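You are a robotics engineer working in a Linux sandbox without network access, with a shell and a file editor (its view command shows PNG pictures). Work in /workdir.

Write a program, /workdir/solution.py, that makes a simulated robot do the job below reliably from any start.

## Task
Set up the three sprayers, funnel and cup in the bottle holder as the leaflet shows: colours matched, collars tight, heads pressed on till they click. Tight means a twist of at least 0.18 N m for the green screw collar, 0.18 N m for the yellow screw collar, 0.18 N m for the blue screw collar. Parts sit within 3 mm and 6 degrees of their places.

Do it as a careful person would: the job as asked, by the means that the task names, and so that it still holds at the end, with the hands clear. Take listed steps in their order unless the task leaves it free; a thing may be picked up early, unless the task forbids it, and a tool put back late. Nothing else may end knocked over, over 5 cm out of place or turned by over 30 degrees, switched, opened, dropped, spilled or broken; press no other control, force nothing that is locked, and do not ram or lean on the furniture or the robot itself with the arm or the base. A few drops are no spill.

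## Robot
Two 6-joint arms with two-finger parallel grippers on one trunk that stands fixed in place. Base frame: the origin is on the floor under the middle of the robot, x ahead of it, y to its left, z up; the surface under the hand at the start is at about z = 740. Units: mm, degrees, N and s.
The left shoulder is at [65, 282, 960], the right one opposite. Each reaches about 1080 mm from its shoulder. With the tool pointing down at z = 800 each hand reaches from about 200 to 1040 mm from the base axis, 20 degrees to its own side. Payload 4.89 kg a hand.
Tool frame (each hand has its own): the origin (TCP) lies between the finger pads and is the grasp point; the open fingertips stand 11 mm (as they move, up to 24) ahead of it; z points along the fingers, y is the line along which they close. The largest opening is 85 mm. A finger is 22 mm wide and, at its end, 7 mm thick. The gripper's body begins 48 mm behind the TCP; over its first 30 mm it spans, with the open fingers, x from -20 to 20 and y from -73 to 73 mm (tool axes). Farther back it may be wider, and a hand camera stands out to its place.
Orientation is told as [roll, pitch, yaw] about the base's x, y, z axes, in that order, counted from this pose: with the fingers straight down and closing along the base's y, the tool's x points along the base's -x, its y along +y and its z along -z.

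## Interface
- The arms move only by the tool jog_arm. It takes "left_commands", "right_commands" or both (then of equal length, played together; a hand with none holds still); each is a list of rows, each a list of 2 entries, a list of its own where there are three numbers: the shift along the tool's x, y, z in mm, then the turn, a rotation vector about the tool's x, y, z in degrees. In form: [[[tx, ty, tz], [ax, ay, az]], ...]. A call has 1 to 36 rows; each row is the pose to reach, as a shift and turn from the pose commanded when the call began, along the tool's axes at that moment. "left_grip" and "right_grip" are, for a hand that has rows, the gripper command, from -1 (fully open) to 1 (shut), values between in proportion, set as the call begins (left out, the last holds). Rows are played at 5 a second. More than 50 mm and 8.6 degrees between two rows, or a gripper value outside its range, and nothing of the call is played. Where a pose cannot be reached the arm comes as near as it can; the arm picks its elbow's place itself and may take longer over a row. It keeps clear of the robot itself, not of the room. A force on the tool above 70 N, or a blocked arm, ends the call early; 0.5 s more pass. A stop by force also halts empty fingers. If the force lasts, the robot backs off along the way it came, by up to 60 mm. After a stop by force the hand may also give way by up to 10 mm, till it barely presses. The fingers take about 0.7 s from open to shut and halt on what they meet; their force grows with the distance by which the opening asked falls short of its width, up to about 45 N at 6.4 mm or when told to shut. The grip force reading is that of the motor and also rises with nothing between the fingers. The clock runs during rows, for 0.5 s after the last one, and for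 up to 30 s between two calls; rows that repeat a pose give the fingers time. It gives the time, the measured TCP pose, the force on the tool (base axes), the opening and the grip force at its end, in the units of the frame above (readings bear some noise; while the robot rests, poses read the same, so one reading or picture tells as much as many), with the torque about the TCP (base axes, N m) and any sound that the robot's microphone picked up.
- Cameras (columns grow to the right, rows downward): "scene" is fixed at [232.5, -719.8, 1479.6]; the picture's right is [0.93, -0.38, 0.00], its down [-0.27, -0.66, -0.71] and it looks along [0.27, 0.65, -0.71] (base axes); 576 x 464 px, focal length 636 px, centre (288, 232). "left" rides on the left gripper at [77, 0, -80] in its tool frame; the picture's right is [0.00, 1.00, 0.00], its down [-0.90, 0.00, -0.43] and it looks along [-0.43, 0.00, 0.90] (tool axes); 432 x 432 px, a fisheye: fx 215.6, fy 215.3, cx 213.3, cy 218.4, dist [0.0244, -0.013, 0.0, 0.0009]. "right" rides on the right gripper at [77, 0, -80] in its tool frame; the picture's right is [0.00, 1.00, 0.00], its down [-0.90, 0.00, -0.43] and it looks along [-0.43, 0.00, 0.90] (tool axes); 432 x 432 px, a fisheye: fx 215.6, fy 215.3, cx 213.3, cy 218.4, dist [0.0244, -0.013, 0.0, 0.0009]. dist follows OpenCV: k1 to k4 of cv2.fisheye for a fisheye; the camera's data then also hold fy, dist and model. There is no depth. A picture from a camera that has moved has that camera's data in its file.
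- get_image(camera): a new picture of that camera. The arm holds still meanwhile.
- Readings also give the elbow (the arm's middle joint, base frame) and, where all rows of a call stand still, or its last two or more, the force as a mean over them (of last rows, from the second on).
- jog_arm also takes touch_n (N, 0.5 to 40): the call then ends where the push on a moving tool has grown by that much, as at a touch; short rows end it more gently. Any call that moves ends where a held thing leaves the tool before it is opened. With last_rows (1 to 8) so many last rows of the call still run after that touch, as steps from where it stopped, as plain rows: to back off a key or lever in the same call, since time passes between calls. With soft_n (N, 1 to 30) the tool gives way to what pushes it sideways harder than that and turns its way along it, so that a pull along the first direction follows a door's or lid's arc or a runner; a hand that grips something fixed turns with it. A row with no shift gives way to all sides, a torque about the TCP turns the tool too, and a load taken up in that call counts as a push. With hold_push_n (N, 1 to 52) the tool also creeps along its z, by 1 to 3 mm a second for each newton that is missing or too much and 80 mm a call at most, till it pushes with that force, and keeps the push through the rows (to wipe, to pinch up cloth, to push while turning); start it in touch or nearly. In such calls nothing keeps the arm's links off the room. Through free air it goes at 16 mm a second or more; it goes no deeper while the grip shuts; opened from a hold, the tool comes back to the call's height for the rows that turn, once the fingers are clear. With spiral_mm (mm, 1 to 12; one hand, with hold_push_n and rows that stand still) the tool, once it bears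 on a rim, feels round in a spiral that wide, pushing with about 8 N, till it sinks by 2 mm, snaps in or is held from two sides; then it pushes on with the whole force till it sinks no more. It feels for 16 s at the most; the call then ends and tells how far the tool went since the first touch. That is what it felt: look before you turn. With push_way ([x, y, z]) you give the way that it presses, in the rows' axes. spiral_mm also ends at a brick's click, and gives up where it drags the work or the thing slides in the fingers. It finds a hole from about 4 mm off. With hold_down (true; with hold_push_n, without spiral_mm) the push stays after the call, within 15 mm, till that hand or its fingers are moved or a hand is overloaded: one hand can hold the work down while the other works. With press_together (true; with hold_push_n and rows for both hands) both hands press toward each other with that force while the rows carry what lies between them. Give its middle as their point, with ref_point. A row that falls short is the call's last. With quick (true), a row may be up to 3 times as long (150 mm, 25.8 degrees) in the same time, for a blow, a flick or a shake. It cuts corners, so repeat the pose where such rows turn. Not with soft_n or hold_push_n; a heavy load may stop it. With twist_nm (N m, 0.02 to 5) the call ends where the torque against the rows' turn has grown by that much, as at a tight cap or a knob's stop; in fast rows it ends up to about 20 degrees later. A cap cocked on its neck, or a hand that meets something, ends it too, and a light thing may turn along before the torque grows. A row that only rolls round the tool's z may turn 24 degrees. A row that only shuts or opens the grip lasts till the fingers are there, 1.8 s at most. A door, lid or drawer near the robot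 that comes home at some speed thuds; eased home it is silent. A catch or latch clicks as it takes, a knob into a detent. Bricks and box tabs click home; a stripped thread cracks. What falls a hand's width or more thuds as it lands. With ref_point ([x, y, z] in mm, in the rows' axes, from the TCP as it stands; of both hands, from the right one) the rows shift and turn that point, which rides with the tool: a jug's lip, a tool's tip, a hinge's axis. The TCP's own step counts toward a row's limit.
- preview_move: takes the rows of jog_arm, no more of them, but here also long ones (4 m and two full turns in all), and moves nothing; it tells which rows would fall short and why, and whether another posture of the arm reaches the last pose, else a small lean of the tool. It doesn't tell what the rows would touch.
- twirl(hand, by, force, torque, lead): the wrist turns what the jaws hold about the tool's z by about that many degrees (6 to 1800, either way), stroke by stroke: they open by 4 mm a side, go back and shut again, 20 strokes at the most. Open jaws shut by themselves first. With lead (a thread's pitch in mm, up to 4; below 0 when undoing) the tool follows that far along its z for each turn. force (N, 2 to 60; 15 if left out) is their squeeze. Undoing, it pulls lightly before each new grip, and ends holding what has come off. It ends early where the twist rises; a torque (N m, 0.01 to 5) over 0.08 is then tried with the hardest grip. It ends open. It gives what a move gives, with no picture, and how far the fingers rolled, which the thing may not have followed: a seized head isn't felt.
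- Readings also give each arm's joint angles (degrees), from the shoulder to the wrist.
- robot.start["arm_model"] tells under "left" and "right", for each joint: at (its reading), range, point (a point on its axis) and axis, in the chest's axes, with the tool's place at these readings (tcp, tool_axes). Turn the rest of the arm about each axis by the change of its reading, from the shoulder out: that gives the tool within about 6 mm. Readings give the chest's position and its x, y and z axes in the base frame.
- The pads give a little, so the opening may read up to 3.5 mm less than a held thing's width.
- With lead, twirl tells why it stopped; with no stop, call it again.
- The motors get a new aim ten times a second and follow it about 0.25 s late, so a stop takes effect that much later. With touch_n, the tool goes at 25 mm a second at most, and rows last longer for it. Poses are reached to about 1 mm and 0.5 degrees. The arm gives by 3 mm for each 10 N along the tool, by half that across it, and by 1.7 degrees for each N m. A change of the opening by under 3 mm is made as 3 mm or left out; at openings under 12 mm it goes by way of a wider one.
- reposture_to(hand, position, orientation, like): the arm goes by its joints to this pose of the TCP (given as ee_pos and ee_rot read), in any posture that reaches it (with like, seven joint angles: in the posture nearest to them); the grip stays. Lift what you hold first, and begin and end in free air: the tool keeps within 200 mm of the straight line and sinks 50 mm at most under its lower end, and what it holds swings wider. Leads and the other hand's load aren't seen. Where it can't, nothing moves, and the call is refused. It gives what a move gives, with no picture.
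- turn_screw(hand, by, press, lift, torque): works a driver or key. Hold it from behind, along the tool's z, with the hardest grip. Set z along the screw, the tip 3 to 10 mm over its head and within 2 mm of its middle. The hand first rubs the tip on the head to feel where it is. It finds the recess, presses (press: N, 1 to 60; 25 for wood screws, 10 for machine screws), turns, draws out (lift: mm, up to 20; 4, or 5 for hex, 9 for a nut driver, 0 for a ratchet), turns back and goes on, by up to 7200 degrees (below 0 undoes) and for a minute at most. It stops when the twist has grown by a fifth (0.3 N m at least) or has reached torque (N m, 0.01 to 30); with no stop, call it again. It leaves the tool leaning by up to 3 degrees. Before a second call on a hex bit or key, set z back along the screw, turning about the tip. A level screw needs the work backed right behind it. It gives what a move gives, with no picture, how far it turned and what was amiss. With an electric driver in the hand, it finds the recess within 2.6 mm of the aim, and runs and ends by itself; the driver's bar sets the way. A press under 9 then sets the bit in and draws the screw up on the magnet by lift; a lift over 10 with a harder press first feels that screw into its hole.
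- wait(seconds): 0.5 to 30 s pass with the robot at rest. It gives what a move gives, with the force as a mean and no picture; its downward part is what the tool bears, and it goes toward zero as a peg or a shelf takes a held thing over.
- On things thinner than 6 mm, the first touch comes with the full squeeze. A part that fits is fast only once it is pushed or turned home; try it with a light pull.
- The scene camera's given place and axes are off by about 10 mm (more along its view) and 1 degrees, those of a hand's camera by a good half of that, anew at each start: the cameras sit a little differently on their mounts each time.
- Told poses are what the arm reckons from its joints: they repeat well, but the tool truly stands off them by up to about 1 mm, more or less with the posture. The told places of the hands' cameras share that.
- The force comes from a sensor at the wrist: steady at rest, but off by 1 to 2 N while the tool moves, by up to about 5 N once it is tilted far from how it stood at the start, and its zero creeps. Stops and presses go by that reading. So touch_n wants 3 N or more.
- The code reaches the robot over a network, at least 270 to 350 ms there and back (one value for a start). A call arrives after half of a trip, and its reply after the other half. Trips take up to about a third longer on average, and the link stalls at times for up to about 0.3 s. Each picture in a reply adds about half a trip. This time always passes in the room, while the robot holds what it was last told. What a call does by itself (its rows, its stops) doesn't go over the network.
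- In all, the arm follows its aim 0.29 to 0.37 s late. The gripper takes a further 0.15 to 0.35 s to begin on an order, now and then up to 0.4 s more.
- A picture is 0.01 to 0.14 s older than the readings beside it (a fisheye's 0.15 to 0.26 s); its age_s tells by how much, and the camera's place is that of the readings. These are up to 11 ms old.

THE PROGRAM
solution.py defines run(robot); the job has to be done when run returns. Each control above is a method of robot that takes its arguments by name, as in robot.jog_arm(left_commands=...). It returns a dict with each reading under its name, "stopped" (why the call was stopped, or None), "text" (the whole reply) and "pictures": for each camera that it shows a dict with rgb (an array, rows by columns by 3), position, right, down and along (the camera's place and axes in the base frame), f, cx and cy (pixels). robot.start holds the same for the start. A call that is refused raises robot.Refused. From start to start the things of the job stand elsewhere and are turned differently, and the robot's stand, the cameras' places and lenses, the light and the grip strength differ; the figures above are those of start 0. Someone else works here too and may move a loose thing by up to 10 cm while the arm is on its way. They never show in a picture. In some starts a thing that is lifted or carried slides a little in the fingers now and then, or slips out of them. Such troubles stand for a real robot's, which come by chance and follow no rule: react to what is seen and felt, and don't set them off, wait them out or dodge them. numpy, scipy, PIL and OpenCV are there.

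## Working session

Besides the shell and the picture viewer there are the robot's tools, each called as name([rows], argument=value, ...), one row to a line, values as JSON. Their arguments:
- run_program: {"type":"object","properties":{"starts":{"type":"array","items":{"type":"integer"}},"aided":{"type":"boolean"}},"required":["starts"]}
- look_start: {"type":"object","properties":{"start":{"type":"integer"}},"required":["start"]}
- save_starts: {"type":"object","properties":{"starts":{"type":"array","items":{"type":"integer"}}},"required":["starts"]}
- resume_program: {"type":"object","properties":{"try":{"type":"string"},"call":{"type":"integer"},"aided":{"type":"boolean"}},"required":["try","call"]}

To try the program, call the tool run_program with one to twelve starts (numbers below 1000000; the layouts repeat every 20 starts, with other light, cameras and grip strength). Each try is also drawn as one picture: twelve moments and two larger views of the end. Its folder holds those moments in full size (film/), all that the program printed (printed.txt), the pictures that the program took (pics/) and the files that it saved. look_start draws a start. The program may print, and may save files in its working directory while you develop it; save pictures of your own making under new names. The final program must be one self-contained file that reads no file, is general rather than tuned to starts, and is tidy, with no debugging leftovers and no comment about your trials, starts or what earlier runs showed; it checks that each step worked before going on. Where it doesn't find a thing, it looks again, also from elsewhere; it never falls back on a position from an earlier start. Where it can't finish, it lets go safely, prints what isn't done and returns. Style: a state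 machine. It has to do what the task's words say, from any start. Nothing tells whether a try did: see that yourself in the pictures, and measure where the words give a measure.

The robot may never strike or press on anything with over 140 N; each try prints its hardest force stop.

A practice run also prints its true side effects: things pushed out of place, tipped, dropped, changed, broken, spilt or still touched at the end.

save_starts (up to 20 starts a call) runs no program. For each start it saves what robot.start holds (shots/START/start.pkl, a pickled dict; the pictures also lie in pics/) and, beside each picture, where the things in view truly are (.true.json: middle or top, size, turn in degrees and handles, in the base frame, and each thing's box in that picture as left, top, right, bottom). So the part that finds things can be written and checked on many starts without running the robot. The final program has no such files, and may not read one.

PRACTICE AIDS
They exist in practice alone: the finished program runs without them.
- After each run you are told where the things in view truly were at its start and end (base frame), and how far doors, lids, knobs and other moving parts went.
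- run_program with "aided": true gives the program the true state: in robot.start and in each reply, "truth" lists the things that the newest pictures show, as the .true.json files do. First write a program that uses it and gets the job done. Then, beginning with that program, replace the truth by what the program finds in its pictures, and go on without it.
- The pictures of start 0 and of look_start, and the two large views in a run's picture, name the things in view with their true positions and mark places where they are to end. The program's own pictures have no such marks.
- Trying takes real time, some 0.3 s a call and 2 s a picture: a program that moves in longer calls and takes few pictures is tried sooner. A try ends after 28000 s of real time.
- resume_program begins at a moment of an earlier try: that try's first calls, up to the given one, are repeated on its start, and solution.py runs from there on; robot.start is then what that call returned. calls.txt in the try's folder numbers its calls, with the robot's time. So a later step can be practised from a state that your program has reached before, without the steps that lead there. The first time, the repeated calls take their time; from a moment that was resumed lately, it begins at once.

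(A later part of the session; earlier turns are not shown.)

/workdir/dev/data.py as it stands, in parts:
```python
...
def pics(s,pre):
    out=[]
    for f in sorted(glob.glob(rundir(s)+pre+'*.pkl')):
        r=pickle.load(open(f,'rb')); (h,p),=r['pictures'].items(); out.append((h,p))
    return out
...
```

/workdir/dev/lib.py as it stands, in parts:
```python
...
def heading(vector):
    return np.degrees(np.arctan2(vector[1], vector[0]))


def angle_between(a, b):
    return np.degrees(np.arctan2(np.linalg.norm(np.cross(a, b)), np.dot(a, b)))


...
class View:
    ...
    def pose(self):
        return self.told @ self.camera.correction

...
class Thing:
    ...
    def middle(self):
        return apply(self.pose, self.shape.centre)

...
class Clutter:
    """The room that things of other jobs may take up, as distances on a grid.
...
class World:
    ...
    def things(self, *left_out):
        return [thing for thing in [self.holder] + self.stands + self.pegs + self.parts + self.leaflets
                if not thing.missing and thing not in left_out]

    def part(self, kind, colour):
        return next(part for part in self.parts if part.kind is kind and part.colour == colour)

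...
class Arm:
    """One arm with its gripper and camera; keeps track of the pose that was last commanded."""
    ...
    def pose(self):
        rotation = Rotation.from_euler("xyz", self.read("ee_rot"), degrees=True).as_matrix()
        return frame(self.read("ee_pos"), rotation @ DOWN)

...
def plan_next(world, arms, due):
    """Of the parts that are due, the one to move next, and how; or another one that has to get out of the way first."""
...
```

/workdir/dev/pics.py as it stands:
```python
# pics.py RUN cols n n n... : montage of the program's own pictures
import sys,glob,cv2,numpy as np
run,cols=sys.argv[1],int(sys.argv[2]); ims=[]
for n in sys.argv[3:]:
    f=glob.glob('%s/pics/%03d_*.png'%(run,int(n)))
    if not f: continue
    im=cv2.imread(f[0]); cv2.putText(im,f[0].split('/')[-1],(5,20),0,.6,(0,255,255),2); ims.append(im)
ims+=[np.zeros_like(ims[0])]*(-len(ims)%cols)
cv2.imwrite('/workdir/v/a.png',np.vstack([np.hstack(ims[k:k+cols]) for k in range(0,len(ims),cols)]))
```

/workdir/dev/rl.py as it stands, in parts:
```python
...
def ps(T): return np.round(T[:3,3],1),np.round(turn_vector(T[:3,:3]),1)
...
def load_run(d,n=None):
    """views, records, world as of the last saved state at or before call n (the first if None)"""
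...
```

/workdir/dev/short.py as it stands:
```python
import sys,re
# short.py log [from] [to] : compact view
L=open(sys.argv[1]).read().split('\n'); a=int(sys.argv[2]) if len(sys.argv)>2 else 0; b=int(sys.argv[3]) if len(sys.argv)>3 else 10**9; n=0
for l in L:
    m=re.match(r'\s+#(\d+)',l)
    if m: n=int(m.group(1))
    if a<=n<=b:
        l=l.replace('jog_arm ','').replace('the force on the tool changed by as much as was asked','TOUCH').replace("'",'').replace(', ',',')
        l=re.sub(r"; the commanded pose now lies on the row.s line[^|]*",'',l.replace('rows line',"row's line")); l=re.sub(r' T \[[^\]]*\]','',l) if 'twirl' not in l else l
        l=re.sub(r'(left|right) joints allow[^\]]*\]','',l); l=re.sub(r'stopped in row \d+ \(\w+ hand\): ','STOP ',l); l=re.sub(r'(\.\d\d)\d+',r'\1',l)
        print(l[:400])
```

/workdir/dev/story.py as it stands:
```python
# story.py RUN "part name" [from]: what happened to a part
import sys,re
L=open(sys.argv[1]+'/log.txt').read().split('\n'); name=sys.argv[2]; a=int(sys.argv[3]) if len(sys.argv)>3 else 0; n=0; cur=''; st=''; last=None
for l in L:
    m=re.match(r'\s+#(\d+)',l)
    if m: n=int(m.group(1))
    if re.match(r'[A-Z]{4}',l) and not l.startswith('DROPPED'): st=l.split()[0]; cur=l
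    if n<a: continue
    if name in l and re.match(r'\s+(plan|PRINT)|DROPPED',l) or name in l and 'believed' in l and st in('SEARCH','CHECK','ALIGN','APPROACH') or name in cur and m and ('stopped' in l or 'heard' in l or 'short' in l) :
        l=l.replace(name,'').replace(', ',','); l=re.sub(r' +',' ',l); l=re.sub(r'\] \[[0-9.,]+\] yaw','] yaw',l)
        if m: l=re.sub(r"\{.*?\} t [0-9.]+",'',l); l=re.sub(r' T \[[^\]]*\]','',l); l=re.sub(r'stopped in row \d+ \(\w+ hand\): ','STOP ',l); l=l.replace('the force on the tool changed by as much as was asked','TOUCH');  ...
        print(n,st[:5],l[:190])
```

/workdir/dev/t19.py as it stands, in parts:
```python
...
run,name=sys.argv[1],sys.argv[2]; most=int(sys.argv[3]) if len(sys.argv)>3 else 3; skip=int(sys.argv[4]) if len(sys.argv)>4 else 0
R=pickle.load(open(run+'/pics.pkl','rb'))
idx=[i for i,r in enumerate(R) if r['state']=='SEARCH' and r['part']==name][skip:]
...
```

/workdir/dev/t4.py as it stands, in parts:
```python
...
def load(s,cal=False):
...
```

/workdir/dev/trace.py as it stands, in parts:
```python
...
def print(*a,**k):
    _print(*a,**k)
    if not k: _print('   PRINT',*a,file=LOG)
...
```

```bash
cd /workdir/dev; cat ed.py; python story.py ../runs/021_start3 "blue spray head" | cut -c1-200; python story.py ../runs/021_start8 "green spray head" | cut -c1-200
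```

```text
def sub(f,a,b,n=1):
    f='/workdir/dev/src/'+f if '/' not in f else f
    s=open(f).read(); assert s.count(a)>=1,(f,a); assert n==0 or s.count(a)==1,('many',f,a); open(f,'w').write(s.replace(a,b))
def between(f,a,b,new):
    f='/workdir/dev/src/'+f
    s=open(f).read(); i=s.index(a); j=s.index(b,i) if b else len(s); open(f,'w').write(s[:i]+new+s[j:])
502 CHOOS  plan 0.23 right pick [ 607.4 -210.4 826.2] hold [ 0 0 31] 22 leans [3,0] place 0.0 [680. -89.1 882.5] tilt 3
510 CARRY DROPPED 4/11 [679.8 -89.2 925.3]
510 CARRY  PRINT The is not in the fingers.
574 CHOOS  plan 5.25 right pick [ 658.3 -188.7 794.7] hold [ 0 0 31] 22 leans [31,36] place 0.0 [680. -89.1 882.5] tilt 57
577 APPRO  PRINT The is no longer where it was.
595 CHOOS  plan 13.69 right pick [ 652. -199.9 794.6] hold [11 0 30] 74 leans [50,0] place 9.559387558512832 [ 391.9 -177.6 751.7] tilt 60
604 INSER  #604 jog_arm right 7  [427.3,-169.9,765.3] [-0.2,-0.2,29.9] F [2.6,0.3,1.4] op 74.8 STOP TOUCH
719 CHOOS  PRINT GAVE UP the cannot be brought to its place
335 CHOOS  plan 1.61 right pick [ 801.7 -215.3 826.9] hold [ 0 0 31] 22 leans [15,12] place 0.0 [729.9 138.8 882.5] tilt 3
338 APPRO  believed [ 801.8 -221.1 795.5] tilt 3 truth [802.0,-221.0,796.0] yaw -94.0 tilt 4
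344 CARRY DROPPED 15/26 [738.9 95.1 961.1]
344 CARRY  PRINT The is not in the fingers.
363 SEARC  believed [ 827.5 -107.2 750.6] tilt 90 truth [826.0,-106.0,751.0] yaw 110.0 tilt 91
363 CHOOS  plan 13.92 right pick [ 842.1 -101.8 757.3] hold [11 0 30] 74 leans [3,0] place 12.615491615379067 [ 492.4 -218.1 751.7] tilt 90
365 APPRO  believed [ 827.3 -107. 750.6] tilt 90 truth [826.0,-106.0,751.0] yaw 110.0 tilt 91
371 CARRY  #371 jog_arm right 15  [571.7,-168.7,967.0] [-0.2,0.3,51.2] F [0.4,-0.3,-0.7] op 26.5 heard: thud | STOP the held thing left the tool
371 CARRY  PRINT The is not in the fingers.
391 SEARC  believed [ 585.9 -167.9 749.7] tilt 89 truth [585.0,-168.0,751.0] yaw -4.0 tilt 91
391 CHOOS  plan 4.71 left pick [ 587.2 -143.1 758.6] hold [11 0 30] 74 leans [47,42] place 0.0 [729.9 138.8 882.5] tilt 89
395 APPRO  believed [ 585.2 -167.9 749.7] tilt 89 truth [585.0,-168.0,751.0] yaw -4.0 tilt 91
401 ALIGN  believed [730. 127.8 920.3] tilt 0 truth [729.0,128.0,920.0] yaw -90.0 tilt 2
402 INSER  #402 jog_arm left 9  [719.8,127.4,931.8] [0.1,-42.2,0.1] F [1.1,0.1,0.0] op 74.9 STOP TOUCH
405 ALIGN  believed [731.5 132.8 915.6] tilt 0 truth [730.0,134.0,916.0] yaw -90.0 tilt 1
406 INSER  #406 jog_arm left 9  [720.0,127.6,932.3] [-0.2,-42.0,0.2] F [1.0,0.1,-0.3] op 74.9 STOP TOUCH
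409 ALIGN  believed [731.7 132.8 916. ] tilt 0 truth [730.0,133.0,916.0] yaw -90.0 tilt 2
410 INSER  #410 jog_arm left 9  [719.2,127.9,932.1] [0.0,-42.0,-0.1] F [1.0,0.1,-0.4] op 74.9 STOP TOUCH
418 CHECK  believed [728.4 127.2 896.9] tilt 0 MISSING truth [694.0,70.0,807.0] yaw 60.0 tilt 174
435 SEARC  believed [693.8 69.4 808.5] tilt 173 truth [694.0,70.0,807.0] yaw 60.0 tilt 174
435 CHOOS  plan 16.65 left pick [683.2 62.5 843.6] hold [-2. -6. 2.] 24 leans [0,0] place 16.0 [425.4 132. 782.7] tilt 173
437 APPRO  believed [693.8 69.5 808.4] tilt 173 truth [694.0,70.0,807.0] yaw 60.0 tilt 174
443 ALIGN  believed [430.7 139.9 781.1] tilt 173 truth [430.0,140.0,779.0] yaw 60.0 tilt 174
444 INSER  #444 jog_arm left 7  [420.2,133.2,803.6] [-0.1,0.1,-14.9] F [0.6,0.1,1.8] op 22.3 STOP TOUCH
447 CHECK  believed [430.5 139.3 767. ] tilt 173 MISSING truth [430.0,140.0,767.0] yaw 60.0 tilt 174
464 SEARC  believed [430.1 139.2 768. ] tilt 173 truth [430.0,140.0,767.0] yaw 60.0 tilt 174
464 CHOOS  plan 16.32 left pick [430.6 133.9 796.8] hold [6. 3. 7.] 24 leans [0,0] place 16.0 [420.7 140.1 782.5] tilt 173
466 APPRO  believed [430.7 139.6 768. ] tilt 173 truth [430.0,140.0,767.0] yaw 60.0 tilt 174
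472 ALIGN  believed [430.3 139.5 781.9] tilt 173 truth [430.0,140.0,780.0] yaw 0.0 tilt 174
473 INSER  #473 jog_arm left 7  [425.3,136.8,796.6] [0.0,0.0,-29.9] F [0.3,-0.1,1.1] op 23.2 STOP TOUCH
476 CHECK  believed [429.9 139.2 766.8] tilt 173 MISSING truth [430.0,140.0,767.0] yaw 0.0 tilt 174
484 SEARC  believed [429. 139.5 768.2] tilt 174 truth [430.0,140.0,767.0] yaw 0.0 tilt 174
484 CHOOS  plan 16.31 left pick [423.7 138.2 796.9] hold [5. 1. 8.] 23 leans [0,0] place 16.0 [420.4 140. 782.4] tilt 174
487 APPRO  believed [429.4 139.3 768.2] tilt 174 truth [430.0,140.0,767.0] yaw 0.0 tilt 174
493 ALIGN  believed [430.4 139.8 780.7] tilt 175 truth [430.0,140.0,779.0] yaw 0.0 tilt 174
494 INSER  #494 jog_arm left 6  [424.4,138.6,796.5] [-0.2,0.3,-15.0] F [0.6,-0.4,1.4] op 22.3 STOP TOUCH
497 CHECK  believed [430.2 139.3 766.9] tilt 174 MISSING truth [430.0,140.0,767.0] yaw 0.0 tilt 174
505 SEARC  believed [429.4 139.1 768.3] tilt 174 truth [430.0,140.0,767.0] yaw 0.0 tilt 174
505 CHOOS  plan 16.31 left pick [424.1 137.7 797. ] hold [5. 1. 8.] 23 leans [0,0] place 16.0 [420.4 139.9 782.4] tilt 174
508 APPRO  believed [430. 138.9 768.3] tilt 174 truth [430.0,140.0,767.0] yaw 0.0 tilt 174
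514 ALIGN  believed [430.5 139.6 781.1] tilt 174 truth [430.0,140.0,779.0] yaw 0.0 tilt 174
515 INSER  #515 jog_arm left 7  [425.2,138.2,796.9] [0.0,-0.1,-15.1] F [0.3,-0.6,1.0] op 22.3 STOP TOUCH
518 CHECK  believed [430.3 139.3 766.9] tilt 174 MISSING truth [430.0,140.0,767.0] yaw 0.0 tilt 174
535 SEARC  believed [429.7 139.1 768. ] tilt 173 truth [430.0,140.0,767.0] yaw 0.0 tilt 174
535 CHOOS  plan 16.31 left pick [424.5 137.8 796.7] hold [5. 1. 8.] 23 leans [0,0] place 16.0 [420.6 139.9 782.3] tilt 173
537 APPRO  believed [430.3 139.2 768. ] tilt 173 truth [430.0,140.0,767.0] yaw 0.0 tilt 174
543 ALIGN  believed [430.3 139.7 781.6] tilt 173 truth [430.0,141.0,780.0] yaw 1.0 tilt 174
544 INSER  #544 jog_arm left 6  [425.5,138.3,796.8] [0.2,-0.5,-14.9] F [0.9,-0.2,2.2] op 22.3 STOP TOUCH
547 CHECK  believed [430.5 139.7 766.7] tilt 173 MISSING truth [430.0,141.0,767.0] yaw 1.0 tilt 174
555 SEARC  believed [429.8 140.3 768.2] tilt 174 truth [430.0,141.0,767.0] yaw 1.0 tilt 174
555 CHOOS  plan 16.31 left pick [424.6 138.9 796.9] hold [5. 1. 7.] 23 leans [0,0] place 16.0 [420.5 139.8 782.3] tilt 174
558 APPRO  believed [430.3 140.2 768.2] tilt 174 truth [430.0,141.0,767.0] yaw 1.0 tilt 174
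564 ALIGN  believed [430.8 139.2 781.6] tilt 174 truth [430.0,140.0,780.0] yaw 1.0 tilt 174
565 INSER  #565 jog_arm left 6  [425.1,138.4,797.2] [-0.1,-0.2,-15.2] F [0.3,-0.3,1.6] op 22.3 STOP TOUCH
568 CHECK  believed [430.3 139.1 766.8] tilt 174 MISSING truth [430.0,140.0,767.0] yaw 1.0 tilt 174
576 SEARC  believed [429.4 139.4 767.9] tilt 174 truth [430.0,140.0,767.0] yaw 1.0 tilt 174
576 CHOOS  plan 16.31 left pick [424.2 138. 796.7] hold [5. 1. 7.] 23 leans [0,0] place 16.0 [420.5 139.9 782.3] tilt 174
579 APPRO  believed [430.2 139.2 767.9] tilt 174 truth [430.0,140.0,767.0] yaw 1.0 tilt 174
585 ALIGN  believed [430.4 139.7 780.9] tilt 174 truth [430.0,140.0,780.0] yaw 1.0 tilt 174
586 INSER  #586 jog_arm left 6  [425.3,138.3,796.3] [0.1,-0.2,-14.9] F [0.4,-0.5,1.9] op 22.3 STOP TOUCH
589 CHECK  believed [430.2 139.2 766.8] tilt 174 MISSING truth [430.0,140.0,767.0] yaw 1.0 tilt 174
606 SEARC  believed [429.5 139.3 768.3] tilt 174 truth [430.0,140.0,767.0] yaw 1.0 tilt 174
606 CHOOS  plan 16.31 left pick [424.3 137.9 797.1] hold [5. 1. 8.] 23 leans [0,0] place 16.0 [420.6 139.8 782.3] tilt 174
608 APPRO  believed [430. 139.1 768.3] tilt 174 truth [430.0,140.0,767.0] yaw 1.0 tilt 174
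614 ALIGN  believed [430.5 139.6 780.8] tilt 174 truth [430.0,140.0,779.0] yaw 1.0 tilt 174
615 INSER  #615 jog_arm left 7  [425.2,138.3,797.3] [-0.1,-0.4,-15.4] F [-0.2,0.0,2.1] op 22.3 STOP TOUCH
618 CHECK  believed [431. 138.8 766.7] tilt 174 MISSING truth [431.0,140.0,767.0] yaw 1.0 tilt 174
635 SEARC  believed [430.2 139. 768.2] tilt 173 truth [431.0,140.0,767.0] yaw 1.0 tilt 174
635 CHOOS  plan 16.31 left pick [425. 137.6 797. ] hold [5. 1. 7.] 23 leans [0,0] place 16.0 [420.7 139.9 782.4] tilt 173
637 APPRO  believed [430.6 138.7 768.2] tilt 173 truth [431.0,140.0,767.0] yaw 1.0 tilt 174
643 ALIGN  believed [430.8 139.7 781.2] tilt 173 truth [430.0,141.0,779.0] yaw 1.0 tilt 174
644 INSER  #644 jog_arm left 7  [424.5,138.7,797.0] [0.0,-0.4,-15.2] F [-0.3,-0.1,2.3] op 22.3 STOP TOUCH
647 CHECK  believed [430.1 139.2 766.8] tilt 173 MISSING truth [429.0,140.0,767.0] yaw 1.0 tilt 174
664 SEARC  believed [429. 139.2 768.1] tilt 173 truth [429.0,140.0,767.0] yaw 1.0 tilt 174
664 CHOOS  PRINT GAVE UP the cannot be brought to its place
```

```bash
cd /workdir/dev; python short.py ../runs/021_start8/log.txt 395 419; python pics.py ../runs/021_start8 3 $(ls ../runs/021_start8/pics/*.png | sed 's/.*\///; s/_.*//' | awk '$1>=395 && $1<=418' | sort -n)
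```

```text
   #395 picture 132 left
   believed green spray head [ 585.2 -167.9  749.7] tilt 89  truth [585.0,-168.0,751.0] [739.0,763.0] yaw -4.0 tilt 91
GRIP green spray head cpu 345
   #396 left 15 {touch_n: 6} t 1379.9 [586.7,-143.4,758.8] [0.0,47.2,86.1] F [-1.4,0.4,0.4] op 84.8 
   #397 left 2 {left_grip: 1.0} t 1382.3 [586.7,-143.3,758.9] [0.1,47.2,86.2] F [-1.3,-0.1,3.1] op 74.9 
   #398 picture 133 left
   believed green spray head [ 585.2 -167.9  749.7] tilt 89  truth [586.0,-168.0,751.0] [739.0,764.0] yaw -4.0 tilt 91
CARRY green spray head cpu 345
   #399 left 3 {} t 1384.3 [586.5,-143.3,788.5] [0.1,47.2,86.1] F [-1.2,0.2,-0.6] op 74.9 
   #400 left 26 {} t 1390.9 [720.9,128.1,944.5] [-0.1,-41.8,0.2] F [1.1,0.8,-1.0] op 74.9 
ALIGN green spray head cpu 346
   #401 picture 134 left
   believed green spray head [730.  127.8 920.3] tilt 0  truth [729.0,128.0,920.0] [892.0,949.0] yaw -90.0 tilt 2
INSERT green spray head cpu 346
   #402 left 9 {touch_n: 6} t 1394.3 [719.8,127.4,931.8] [0.1,-42.2,0.1] F [1.1,0.1,0.0] op 74.9 STOP TOUCH
   #403 left 5 {hold_push_n: 9,spiral_mm: 5} t 1411.9 [721.9,131.9,932.3] [0.2,-42.5,-0.2] F [0.0,-0.5,6.7] op 74.9 the left tool went since the first touch: [2.0,4.5,0.6]
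   #404 left 2 {} t 1413.2 [722.1,133.1,939.7] [0.2,-42.1,-0.1] F [1.0,0.5,-1.8] op 74.9 
ALIGN green spray head cpu 346
   #405 picture 135 left
   believed green spray head [731.5 132.8 915.6] tilt 0  truth [730.0,134.0,916.0] [887.0,944.0] yaw -90.0 tilt 1
INSERT green spray head cpu 347
   #406 left 9 {touch_n: 6} t 1416.5 [720.0,127.6,932.3] [-0.2,-42.0,0.2] F [1.0,0.1,-0.3] op 74.9 STOP TOUCH
   #407 left 5 {hold_push_n: 9,spiral_mm: 5} t 1434.0 [721.9,132.3,932.6] [0.0,-42.2,-0.2] F [0.0,-1.2,6.7] op 74.9 the left tool went since the first touch: [2.0,4.7,0.8]
   #408 left 2 {} t 1435.4 [723.0,133.2,940.1] [0.0,-41.7,-0.1] F [0.9,0.0,-1.8] op 74.9 
ALIGN green spray head cpu 347
   #409 picture 136 left
   believed green spray head [731.7 132.8 916. ] tilt 0  truth [730.0,133.0,916.0] [887.0,944.0] yaw -90.0 tilt 2
INSERT green spray head cpu 348
   #410 left 9 {touch_n: 6} t 1438.8 [719.2,127.9,932.1] [0.0,-42.0,-0.1] F [1.0,0.1,-0.4] op 74.9 STOP TOUCH
   #411 left 5 {hold_push_n: 9,spiral_mm: 5} t 1456.3 [714.0,129.4,932.4] [0.0,-42.8,-0.2] F [2.9,-1.1,7.9] op 74.9 the left tool went since the first touch: [-5.2,1.6,0.8]
PRESS green spray head cpu 348
   #412 picture 137 left
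   #413 left 1 {} t 1458.7 [715.2,128.8,932.7] [-0.2,-41.6,-0.2] F [2.5,-0.6,8.3] op 74.9 
   #414 left 12 {touch_n: 20} t 1462.1 [714.0,127.3,913.5] [-0.6,-41.9,0.1] F [0.8,-4.9,16.3] op 74.0 
   #415 left 12 {touch_n: 32} t 1465.4 [713.2,124.5,895.5] [1.0,-42.4,-1.1] F [-0.6,-12.9,28.4] op 71.3 
   believed green spray head [723.8 129.3 908.5] tilt 1  truth [724.0,133.0,896.0] [852.0,940.0] yaw -77.0 tilt 45
RELEASE green spray head cpu 349
   #416 left 2 {left_grip: -1.0} t 1468.5 [713.1,122.9,895.8] [1.6,-42.0,-2.1] F [1.2,0.8,-1.0] op 85.1 
   #417 left 4 {} t 1470.3 [715.8,130.8,944.8] [-0.1,-41.1,0.0] F [1.2,0.4,-1.7] op 85.1 
CHECK green spray head cpu 349
   #418 picture 138 left
   believed green spray head [728.4 127.2 896.9] tilt 0 MISSING truth [694.0,70.0,807.0] [775.0,838.0] yaw 60.0 tilt 174
CHOOSE green spray head cpu 349
SEARCH green spray head cpu 349
   #419 left 24 {} t 1476.7 [755.0,175.4,938.6] [0.0,-15.4,-120.0] F [-0.9,-0.4,0.5] op 85.1 
```

View /workdir/v/a.png

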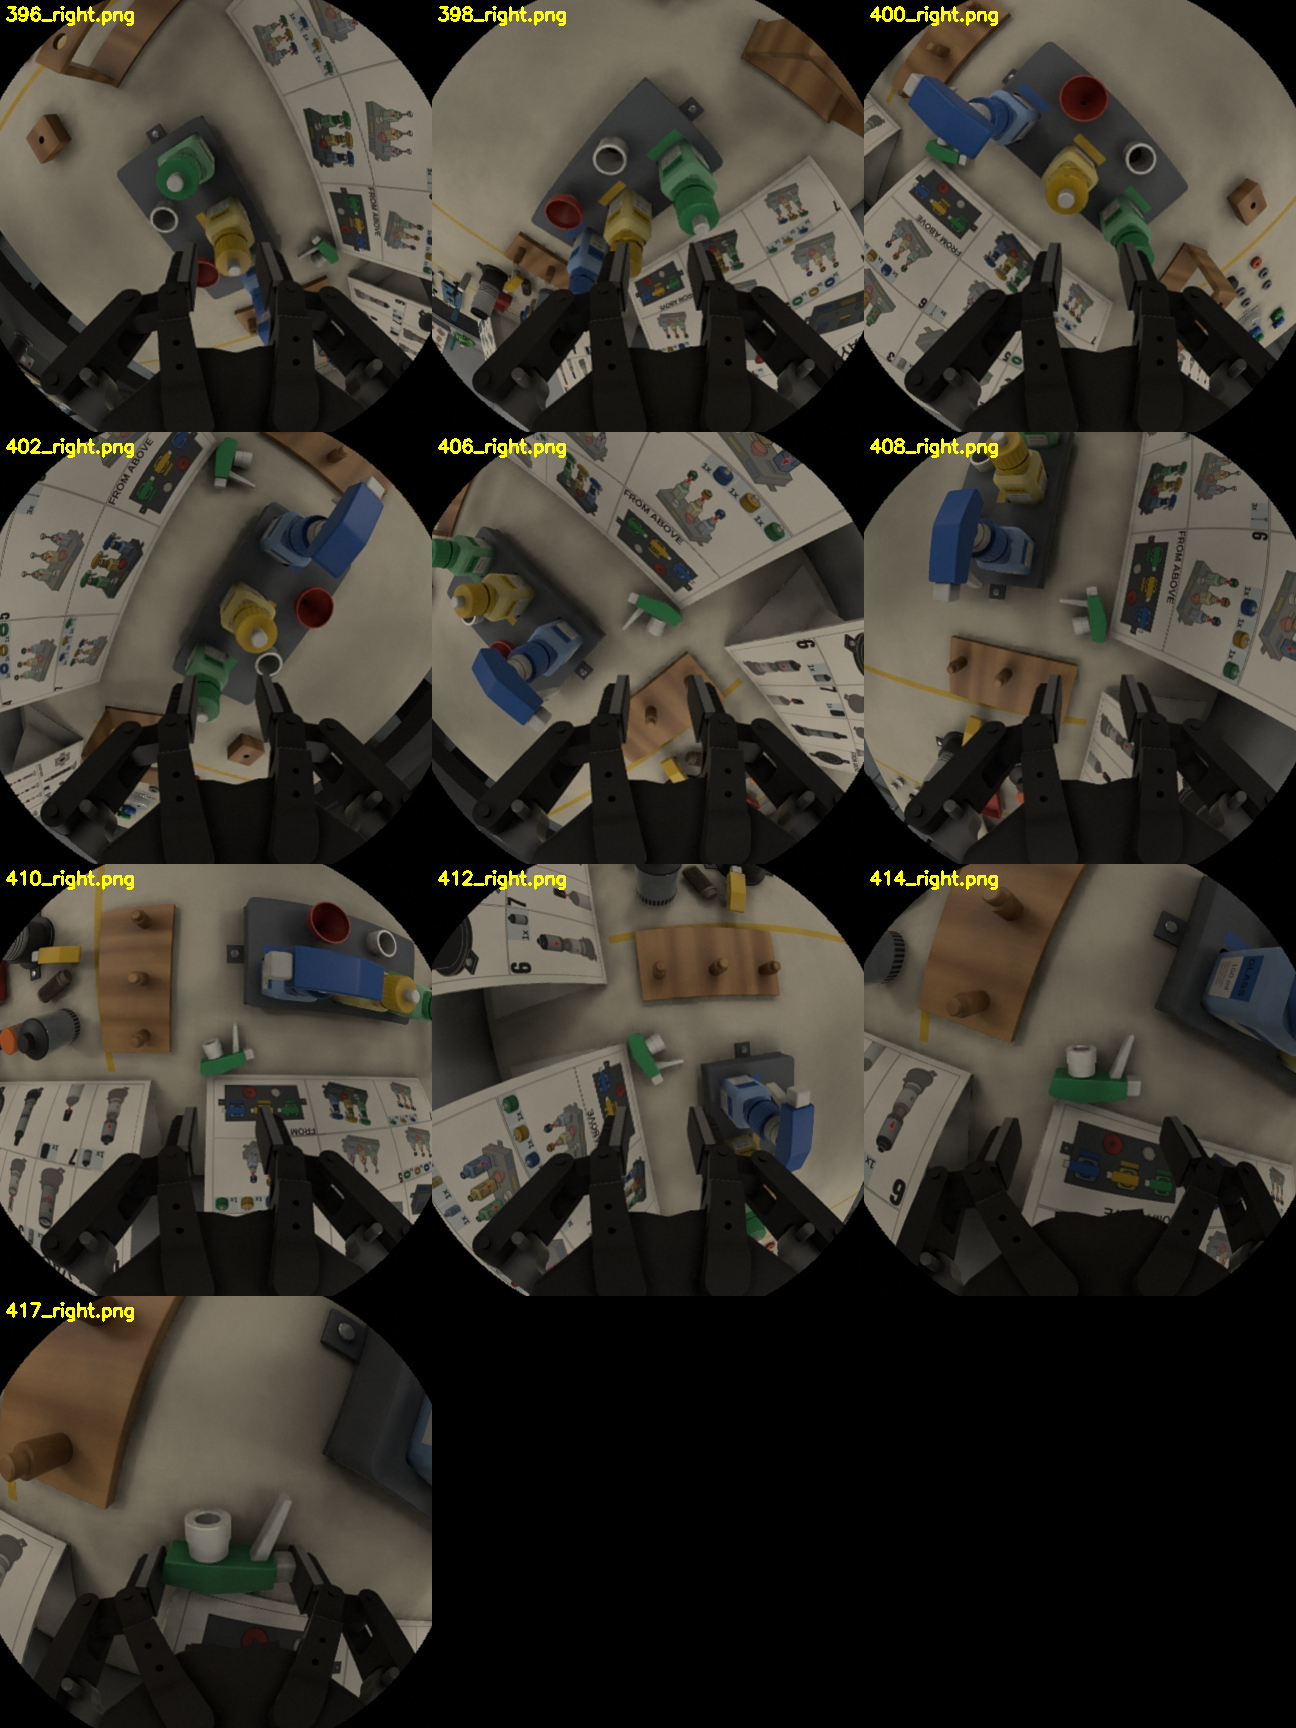

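```bash
cd /workdir/dev; cat > pp.py <<'E'
# pp.py RUN cols i i i... : montage by the log's picture index
import sys,pickle,cv2,numpy as np
R=pickle.load(open(sys.argv[1]+'/pics.pkl','rb')); cols=int(sys.argv[2]); ims=[]
for i in sys.argv[3:]:
    r=R[int(i)]; im=np.ascontiguousarray(r['picture']['rgb'][...,::-1]); im=np.clip(im*1.25,0,255).astype(np.uint8); cv2.putText(im,'%s #%d %s'%(i,r['n'],r['state']),(5,20),0,.55,(0,255,255),1); ims.append(im)
ims+=[np.zeros_like(ims[0])]*(-len(ims)%cols)
cv2.imwrite('/workdir/v/a.png',np.vstack([np.hstack(ims[k:k+cols]) for k in range(0,len(ims),cols)]))
E
python pp.py ../runs/021_start8 3 133 134 137
```

```text
(no output)
```

View /workdir/v/a.png

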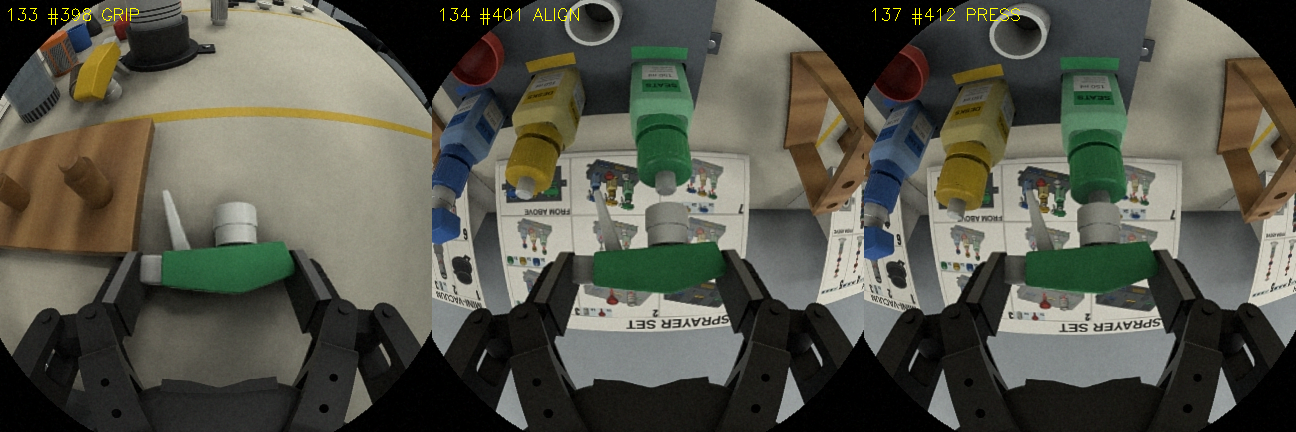

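```bash
cd /workdir/dev; python short.py ../runs/021_start3/log.txt 595 720 | grep -v "picture\| left [0-9]\| right [0-9]" | cut -c1-200; ls ../runs/021_start3/state*; cat t19.py t20.py
```

```text
CHOOSE blue spray head cpu 822
   plan blue spray head 13.69 right pick [ 652.  -199.9  794.6] hold [11  0 30] 74 leans [50,0] place 9.55 [ 391.9 -177.6  751.7] tilt 60
APPROACH blue spray head cpu 833
GRIP blue spray head cpu 833
CARRY blue spray head cpu 833
ALIGN blue spray head cpu 833
INSERT blue spray head cpu 834
RELEASE blue spray head cpu 834
CHECK blue spray head cpu 834
CHOOSE blue spray head cpu 834
SEARCH blue spray head cpu 834
CHOOSE blue spray head cpu 920
   plan green spray head 16.27 left pick [788.2  87.  770.1] hold [12. -0.  9.] 49 leans [0,0] place 16.0 [431.8  80.7 751.8] tilt 90
APPROACH green spray head cpu 947
   believed green spray head [786.6  81.6 751.7] tilt 90  truth [787.0,81.0,751.0] [739.0,763.0] yaw -10.0 tilt 91
GRIP green spray head cpu 947
   believed green spray head [786.6  81.6 751.7] tilt 90  truth [786.0,81.0,752.0] [739.0,764.0] yaw -9.0 tilt 91
CARRY green spray head cpu 947
ALIGN green spray head cpu 947
   believed green spray head [450.8  80.4 765.5] tilt 90  truth [451.0,80.0,765.0] [753.0,777.0] yaw 51.0 tilt 91
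INSERT green spray head cpu 948
RELEASE green spray head cpu 948
CHECK green spray head cpu 948
   believed green spray head [450.1  80.1 751.5] tilt 90 MISSING truth [450.0,80.0,751.0] [739.0,763.0] yaw 51.0 tilt 91
CHOOSE green spray head cpu 948
SEARCH green spray head cpu 948
   believed green spray head [450.1  79.9 751.8] tilt 92  truth [450.0,80.0,751.0] [739.0,763.0] yaw 51.0 tilt 91
CHOOSE green spray head cpu 1018
   plan green spray head 13.78 left pick [462.3  70.  757.6] hold [11  0 30] 74 leans [2,0] place 12.66 [433.2  87.  751.7] tilt 92
APPROACH green spray head cpu 1039
   believed green spray head [450.4  80.  751.8] tilt 92  truth [450.0,80.0,751.0] [739.0,763.0] yaw 51.0 tilt 91
GRIP green spray head cpu 1039
   believed green spray head [450.4  80.  751.8] tilt 92  truth [450.0,80.0,752.0] [739.0,764.0] yaw 51.0 tilt 91
CARRY green spray head cpu 1039
ALIGN green spray head cpu 1039
   believed green spray head [449.9  80.2 766. ] tilt 90  truth [450.0,80.0,765.0] [753.0,778.0] yaw 30.0 tilt 89
INSERT green spray head cpu 1039
RELEASE green spray head cpu 1039
CHECK green spray head cpu 1039
   believed green spray head [450.   80.1 751.8] tilt 90 MISSING truth [450.0,80.0,751.0] [739.0,763.0] yaw 30.0 tilt 91
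CHOOSE green spray head cpu 1040
SEARCH green spray head cpu 1040
   believed green spray head [449.8  79.9 751.7] tilt 90  truth [450.0,80.0,751.0] [739.0,763.0] yaw 30.0 tilt 91
CHOOSE green spray head cpu 1101
   plan green spray head 8.68 right pick [462.3  58.2 760. ] hold [11  0 30] 74 leans [48,42] place 4.0 [ 533.  -200.6  781.5] tilt 90
APPROACH green spray head cpu 1124
   believed green spray head [450.4  80.3 751.7] tilt 90  truth [450.0,80.0,751.0] [739.0,763.0] yaw 30.0 tilt 91
GRIP green spray head cpu 1124
   believed green spray head [450.4  80.3 751.7] tilt 90  truth [451.0,81.0,751.0] [739.0,763.0] yaw 30.0 tilt 91
CARRY green spray head cpu 1124
ALIGN green spray head cpu 1124
   believed green spray head [ 530.  -189.4  822.4] tilt 0  truth [530.0,-190.0,822.0] [793.0,850.0] yaw 105.0 tilt 1
INSERT green spray head cpu 1125
RELEASE green spray head cpu 1125
CHECK green spray head cpu 1125
   believed green spray head [ 530.2 -189.4  796. ] tilt 0  truth [530.0,-191.0,796.0] [767.0,825.0] yaw 105.0 tilt 1
CHOOSE green spray head cpu 1125
   plan green spray head 0.25 left pick [ 533.4 -200.1  824.8] hold [ 0  0 31] 22 leans [0,0] place 0.0 [680.2  90.9 882.5] tilt 0
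APPROACH green spray head cpu 1139
   believed green spray head [ 530.7 -189.6  796. ] tilt 0  truth [530.0,-191.0,796.0] [767.0,825.0] yaw 105.0 tilt 1
GRIP green spray head cpu 1139
   believed green spray head [ 530.7 -189.6  796. ] tilt 0  truth [530.0,-190.0,796.0] [767.0,825.0] yaw 105.0 tilt 1
CARRY green spray head cpu 1139
ALIGN green spray head cpu 1140
   PRINT The green spray head has slid in the fingers.
   believed green spray head [680.6  80.7 918.6] tilt 2  truth [680.0,81.0,918.0] [888.0,948.0] yaw -90.0 tilt 3
INSERT green spray head cpu 1140
PRESS green spray head cpu 1140
   believed green spray head [679.1  78.9 903.1] tilt 0  truth [679.0,79.0,896.0] [868.0,925.0] yaw -90.0 tilt 1
RELEASE green spray head cpu 1140
CHECK green spray head cpu 1140
   believed green spray head [677.7  79.6 897. ] tilt 0  truth [680.0,80.0,897.0] [868.0,925.0] yaw -90.0 tilt 1
CHOOSE green spray head cpu 1140
   PRINT GAVE UP the blue spray head cannot be brought to its place
CHOOSE blue spray head cpu 1157
INSPECT  cpu 1157
../runs/021_start3/state047.pkl
../runs/021_start3/state057.pkl
../runs/021_start3/state074.pkl
../runs/021_start3/state087.pkl
../runs/021_start3/state101.pkl
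../runs/021_start3/state110.pkl
../runs/021_start3/state120.pkl
../runs/021_start3/state129.pkl
../runs/021_start3/state142.pkl
../runs/021_start3/state153.pkl
../runs/021_start3/state170.pkl
../runs/021_start3/state182.pkl
../runs/021_start3/state194.pkl
../runs/021_start3/state204.pkl
../runs/021_start3/state221.pkl
../runs/021_start3/state234.pkl
../runs/021_start3/state242.pkl
../runs/021_start3/state255.pkl
../runs/021_start3/state267.pkl
../runs/021_start3/state277.pkl
../runs/021_start3/state285.pkl
../runs/021_start3/state300.pkl
../runs/021_start3/state314.pkl
../runs/021_start3/state327.pkl
../runs/021_start3/state337.pkl
../runs/021_start3/state354.pkl
../runs/021_start3/state367.pkl
../runs/021_start3/state384.pkl
../runs/021_start3/state399.pkl
../runs/021_start3/state412.pkl
../runs/021_start3/state418.pkl
../runs/021_start3/state430.pkl
../runs/021_start3/state438.pkl
../runs/021_start3/state452.pkl
../runs/021_start3/state461.pkl
../runs/021_start3/state475.pkl
../runs/021_start3/state481.pkl
../runs/021_start3/state496.pkl
../runs/021_start3/state502.pkl
../runs/021_start3/state512.pkl
../runs/021_start3/state530.pkl
../runs/021_start3/state545.pkl
../runs/021_start3/state557.pkl
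../runs/021_start3/state574.pkl
../runs/021_start3/state577.pkl
../runs/021_start3/state595.pkl
../runs/021_start3/state607.pkl
../runs/021_start3/state625.pkl
../runs/021_start3/state640.pkl
../runs/021_start3/state657.pkl
../runs/021_start3/state669.pkl
../runs/021_start3/state686.pkl
../runs/021_start3/state701.pkl
../runs/021_start3/state719.pkl
# t19.py RUN part [max groups]: replays the SEARCH pictures for a part
from rl import *
run,name=sys.argv[1],sys.argv[2]; most=int(sys.argv[3]) if len(sys.argv)>3 else 3; skip=int(sys.argv[4]) if len(sys.argv)>4 else 0
R=pickle.load(open(run+'/pics.pkl','rb'))
idx=[i for i,r in enumerate(R) if r['state']=='SEARCH' and r['part']==name][skip:]
V,R,W=load_run(run,R[idx[0]]['n']); part=[p for p in W.parts if p.name==name][0]; part.tries=1
ims=[]
for g in range(0,min(len(idx),4*most),4):
    views=[V[i] for i in idx[g:g+4]]
    pts=[]
    for v in views:
        d=v.tool[:3,:3]@np.array([-.3,0,.954]); pts.append(v.eye+d*(TABLE+20-v.eye[2])/d[2])
    spot=np.median(pts,axis=0); part.missing=True; t=time.time()
    pose,score=W.take_stock(views,spot,part).get(part,(None,0))
    tr=[(t_['centre'],t_.get('yaw'),t_.get('tilt')) for t_ in R[idx[g]]['truth'] if t_['name']==tname(part)]
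    print(idx[g],spot.round(),'score %.2f'%score,None if pose is None else (apply(pose,part.shape.centre).round(),round(angle_between(pose[:3,2],Z)),round(heading(pose[:3,2]))),'truth',tr,'%.0fs'%(time.time()-t),flush=True)
    if not part.missing:
        ims+=[draw(v,[(part.shape,part.pose)],2,part.middle,70) for v in views]; part.missing or 0
if ims: grid(ims,4,'/workdir/v/a.png')
if not part.missing:
    W.map_clutter(V[:22]) if 0 else None
    V0,_,W0=load_run(run); W.clutter=Clutter(V0[:22],W0.things())
    pickle.dump((W,part.name),open('/workdir/dev/cache/case_%s_%s.pkl'%(run.split('/')[-1],name.replace(' ','_')),'wb'))
# t20.py: plans for the saved fallen cases
from rl import *
arms=[Arm(Dummy,'left'),Arm(Dummy,'right')]
for f in sys.argv[1:] or sorted(glob.glob('/workdir/dev/cache/case_*.pkl')):
    W0,name=pickle.load(open(f,'rb')); W=World(); old={t.name:t for t in [W0.holder]+W0.stands+W0.parts}
    W.parts=[p for p in W.parts if p.name in old]
    for t in [W.holder]+W.stands+W.parts:
        t.pose,t.missing=old[t.name].pose,old[t.name].missing
        if t in W.parts: t.done,t.tries=old[t.name].done,old[t.name].tries
    W.pegs,W.leaflets,W.clutter=W0.pegs,W0.leaflets,W0.clutter
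    part=[p for p in W.parts if p.name==name][0]; t=time.time()
    p,plan=plan_next(W,arms,[part])
    print(f.split('case_')[1],part.middle.round(),'tilt %.0f'%angle_between(part.pose[:3,2],Z),'cost %.2f'%plan.cost,'%.0fs'%(time.time()-t),end=' ')
    if np.isfinite(plan.cost): print(plan.arm.side,plan.hold,'leans',[round(angle_between((T@plan.grasp)[:3,2],-Z)) for T in (plan.start,plan.goal)],'place',plan.place.cost,plan.goal[:3,3].round())
    else: print()
```

```bash
cd /workdir/dev; cat > t27.py <<'E'
# t27.py RUN:n:part ... : plans for a part from a saved state
from rl import *
import os
arms=[Arm(Dummy,'left'),Arm(Dummy,'right')]
def world_at(run,n):
    f='/workdir/dev/cache/clutter_%s.pkl'%run.split('/')[-1]
    V,R,W=load_run(run,n)
    if not os.path.exists(f):
        V0,_,W0=load_run(run); pickle.dump(Clutter(V0[:22],W0.things()),open(f,'wb'))
    W.clutter=pickle.load(open(f,'rb')); return V,R,W
def show(W,part,plan):
    if np.isfinite(plan.cost): print('  ',part.name,'cost %.2f'%plan.cost,plan.arm.side,np.round(plan.hold.middle),round(plan.hold.width),'leans',[round(angle_between((T@plan.grasp)[:3,2],-Z)) for T in (plan.start,plan.goal)],'place %.1f'%plan.place.cost,plan.goal[:3,3].round(),'tilt',round(angle_between(plan.goal[:3,2],Z)),'heading',round(heading(plan.goal[:3,0])),round(heading(plan.goal[:3,2])))
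    else: print('   no plan')
if __name__=='__main__':
  for a in sys.argv[1:]:
    run,n,name=a.split(':'); V,R,W=world_at('/workdir/runs/'+run,int(n)); part=[p for p in W.parts if p.name==name][0]; part.tries=1; t=time.time()
    print(a,part.middle.round(),'tilt %.0f'%angle_between(part.pose[:3,2],Z),'x',part.pose[:3,0],'z',part.pose[:3,2],'missing',part.missing,'holder',W.holder.middle.round())
    p,plan=plan_next(W,arms,[part]); show(W,p,plan); print('   %.0fs'%(time.time()-t),flush=True)
E
export OMP_NUM_THREADS=1; for r in 021_start7 021_start10 021_start17 021_start14 021_start16 021_start4; do grep -n "GAVE UP" ../runs/$r/log.txt | while read l; do n=${l%%:*}; echo $r $(head -$n ../runs/$r/log.txt | grep -o "#[0-9]* " | tail -1) $l; done; done; python t27.py "021_start3:719:blue spray head" "021_start8:464:green spray head"
```

```text
021_start7 #391 583: PRINT GAVE UP the yellow dip tube cannot be brought to its place
021_start10 #112 150: PRINT GAVE UP the funnel cannot be brought to its place
021_start10 #664 1060: PRINT GAVE UP the blue bottle cannot be brought to its place
021_start17 #178 304: PRINT GAVE UP the blue neck ring cannot be brought to its place
021_start14 #573 753: PRINT GAVE UP the green dip tube was not found
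021_start14 #823 1152: PRINT GAVE UP the yellow spray head cannot be brought to its place
021_start16 #477 789: PRINT GAVE UP the green screw collar cannot be brought to its place
021_start16 #656 1057: PRINT GAVE UP the yellow spray head cannot be brought to its place
021_start4 #407 696: PRINT GAVE UP the blue screw collar cannot be brought to its place
021_start4 #761 1091: PRINT GAVE UP the blue dip tube was not found
021_start4 #967 1355: PRINT GAVE UP the blue neck ring cannot be brought to its placeTraceback (most recent call last):
  File "/workdir/dev/t27.py", line 16, in <module>
    run,n,name=a.split(':'); V,R,W=world_at('/workdir/runs/'+run,int(n)); part=[p for p in W.parts if p.name==name][0]; part.tries=1; t=time.time()
                                                                               ~~~~~~~~~~~~~~~~~~~~~~~~~~~~~~~~~~~~^^^
IndexError: list index out of range
```

```bash
cd /workdir/dev; export OMP_NUM_THREADS=1; (python t27.py "021_start3:718:blue spray head" "021_start8:464:green spray head" "021_start7:390:yellow dip tube"  > /tmp/a1.txt 2>&1 &) ; python t27.py "021_start10:111:funnel" "021_start17:177:blue neck ring" "021_start4:406:blue screw collar"; sleep 5; cat /tmp/a1.txt; ls ../runs/021_start7/state3[89]* ../runs/021_start10/state1[01]* ../runs/021_start17/state1[67]*
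```

```text
021_start10:111:funnel [ 688. -101.  765.] tilt 45 x [-0.4   0.58 -0.71] z [-0.41  0.58  0.71] missing True holder [651.  -1. 760.]
   funnel cost 16.71 right [-5. -2. 51.] 47 leans [0, 0] place 16.0 [ 432. -198.  743.] tilt 45 heading -176 -174
   6s
021_start17:177:blue neck ring [779. -90. 886.] tilt 0 x [ 0.87 -0.5  -0.  ] z [ 0. -0.  1.] missing True holder [750.  -0. 760.]
   blue neck ring cost 0.22 right [0 0 6] 35 leans [0, 0] place 0.0 [780. -90. 844.] tilt 0 heading 15 -4
   0s
021_start4:406:blue screw collar [676. -40. 882.] tilt 0 x [ 0.87  0.5  -0.  ] z [0. 0. 1.] missing True holder [649.  50. 760.]
   blue screw collar cost 0.07 right [ 0  0 14] 33 leans [0, 0] place 0.0 [679. -40. 864.] tilt 0 heading 15 0
   0s
021_start3:718:blue spray head [613. -89. 752.] tilt 90 x [0.29 0.96 0.02] z [-0.96  0.29  0.01] missing False holder [650.   1. 760.]
   no plan
   25s
../runs/021_start10/state112.pkl
../runs/021_start17/state161.pkl
../runs/021_start17/state178.pkl
../runs/021_start7/state391.pkl
```

```bash
cd /workdir/dev; export OMP_NUM_THREADS=1; python short.py ../runs/021_start3/log.txt 595 626 | cut -c1-150 | grep -v "^   #6[01][0-9] [lr][a-z]* [0-9]* {} "; python - <<'E'
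import pickle
from rl import *
for n in (595,607,625):
    S=pickle.load(open('../runs/021_start3/state%d.pkl'%n,'rb')); p=S['things']['blue spray head']; print(n,ps(p[0]),p[1:])
E
python pp.py ../runs/021_start3 4 $(grep -A60 "#595 " ../runs/021_start3/log.txt | grep -o "picture [0-9]*" | cut -d' ' -f2 | sed -n 2,13p)
```

```text
   #595 picture 204 right
CHOOSE blue spray head cpu 822
   plan blue spray head 13.69 right pick [ 652.  -199.9  794.6] hold [11  0 30] 74 leans [50,0] place 9.55 [ 391.9 -177.6  751.7] tilt 60
APPROACH blue spray head cpu 833
   #596 right 15 {right_grip: -1.0} t 2334.8 [652.5,-200.3,859.5] [-41.7,-30.4,48.8] F [1.3,0.8,-0.3] op 85.3 
   #597 picture 205 right
GRIP blue spray head cpu 833
   #598 right 14 {touch_n: 6} t 2339.2 [650.5,-199.7,794.2] [-41.7,-30.4,48.8] F [1.3,0.8,-0.2] op 85.3 
   #599 right 2 {right_grip: 1.0} t 2341.9 [650.4,-199.7,794.5] [-41.7,-30.4,48.8] F [0.9,0.9,-0.1] op 74.8 
   #600 picture 206 right
CARRY blue spray head cpu 833
ALIGN blue spray head cpu 833
   #603 picture 207 right
INSERT blue spray head cpu 834
   #604 right 7 {touch_n: 6} t 2351.7 [427.3,-169.9,765.3] [-0.2,-0.2,29.9] F [2.6,0.3,1.4] op 74.8 STOP TOUCH
RELEASE blue spray head cpu 834
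   #605 right 2 {right_grip: -1.0} t 2353.5 [427.2,-169.9,765.3] [-0.1,-0.2,29.9] F [2.5,0.4,1.0] op 85.3 
CHECK blue spray head cpu 834
   #607 picture 208 right
CHOOSE blue spray head cpu 834
SEARCH blue spray head cpu 834
   #610 picture 209 right
   #612 picture 210 right
   #614 picture 211 right
   #616 picture 212 right
   #619 picture 213 right
   #620 right 12 {} t 2425.3 [617.8,-115.1,937.3] [-0.2,10.0,-80.2] F [2.4,0.1,1.0] op 85.3 
   #621 picture 214 right
   #622 right 16 {} t 2430.1 [606.0,-89.4,939.2] [-0.2,-0.1,0.2] F [2.5,-0.4,0.4] op 85.3 
   #623 picture 215 right
   #624 right 16 {} t 2434.8 [611.7,-97.2,939.2] [0.0,-0.2,80.0] F [1.8,0.1,0.3] op 85.3 
   #625 picture 216 right
CHOOSE blue spray head cpu 920
   plan green spray head 16.27 left pick [788.2  87.  770.1] hold [12. -0.  9.] 49 leans [0,0] place 16.0 [431.8  80.7 751.8] tilt 90
APPROACH green spray head cpu 947
   #626 right 20 {} t 2470.2 [449.2,-450.6,1099.3] [0.2,-0.2,0.0] F [2.7,0.0,0.5] op 85.3 
595 (array([ 638.4, -215.7,  762.9]), array([-64.7,  -0.3, -74.7])) (False, False)
607 (array([ 392.3, -177.4,  751.8]), array([-81.3,  45.9, -45.9])) (True, False)
625 (array([ 623.9, -104.2,  751.5]), array([-75.4, -57.2,  56.3])) (False, False)
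```

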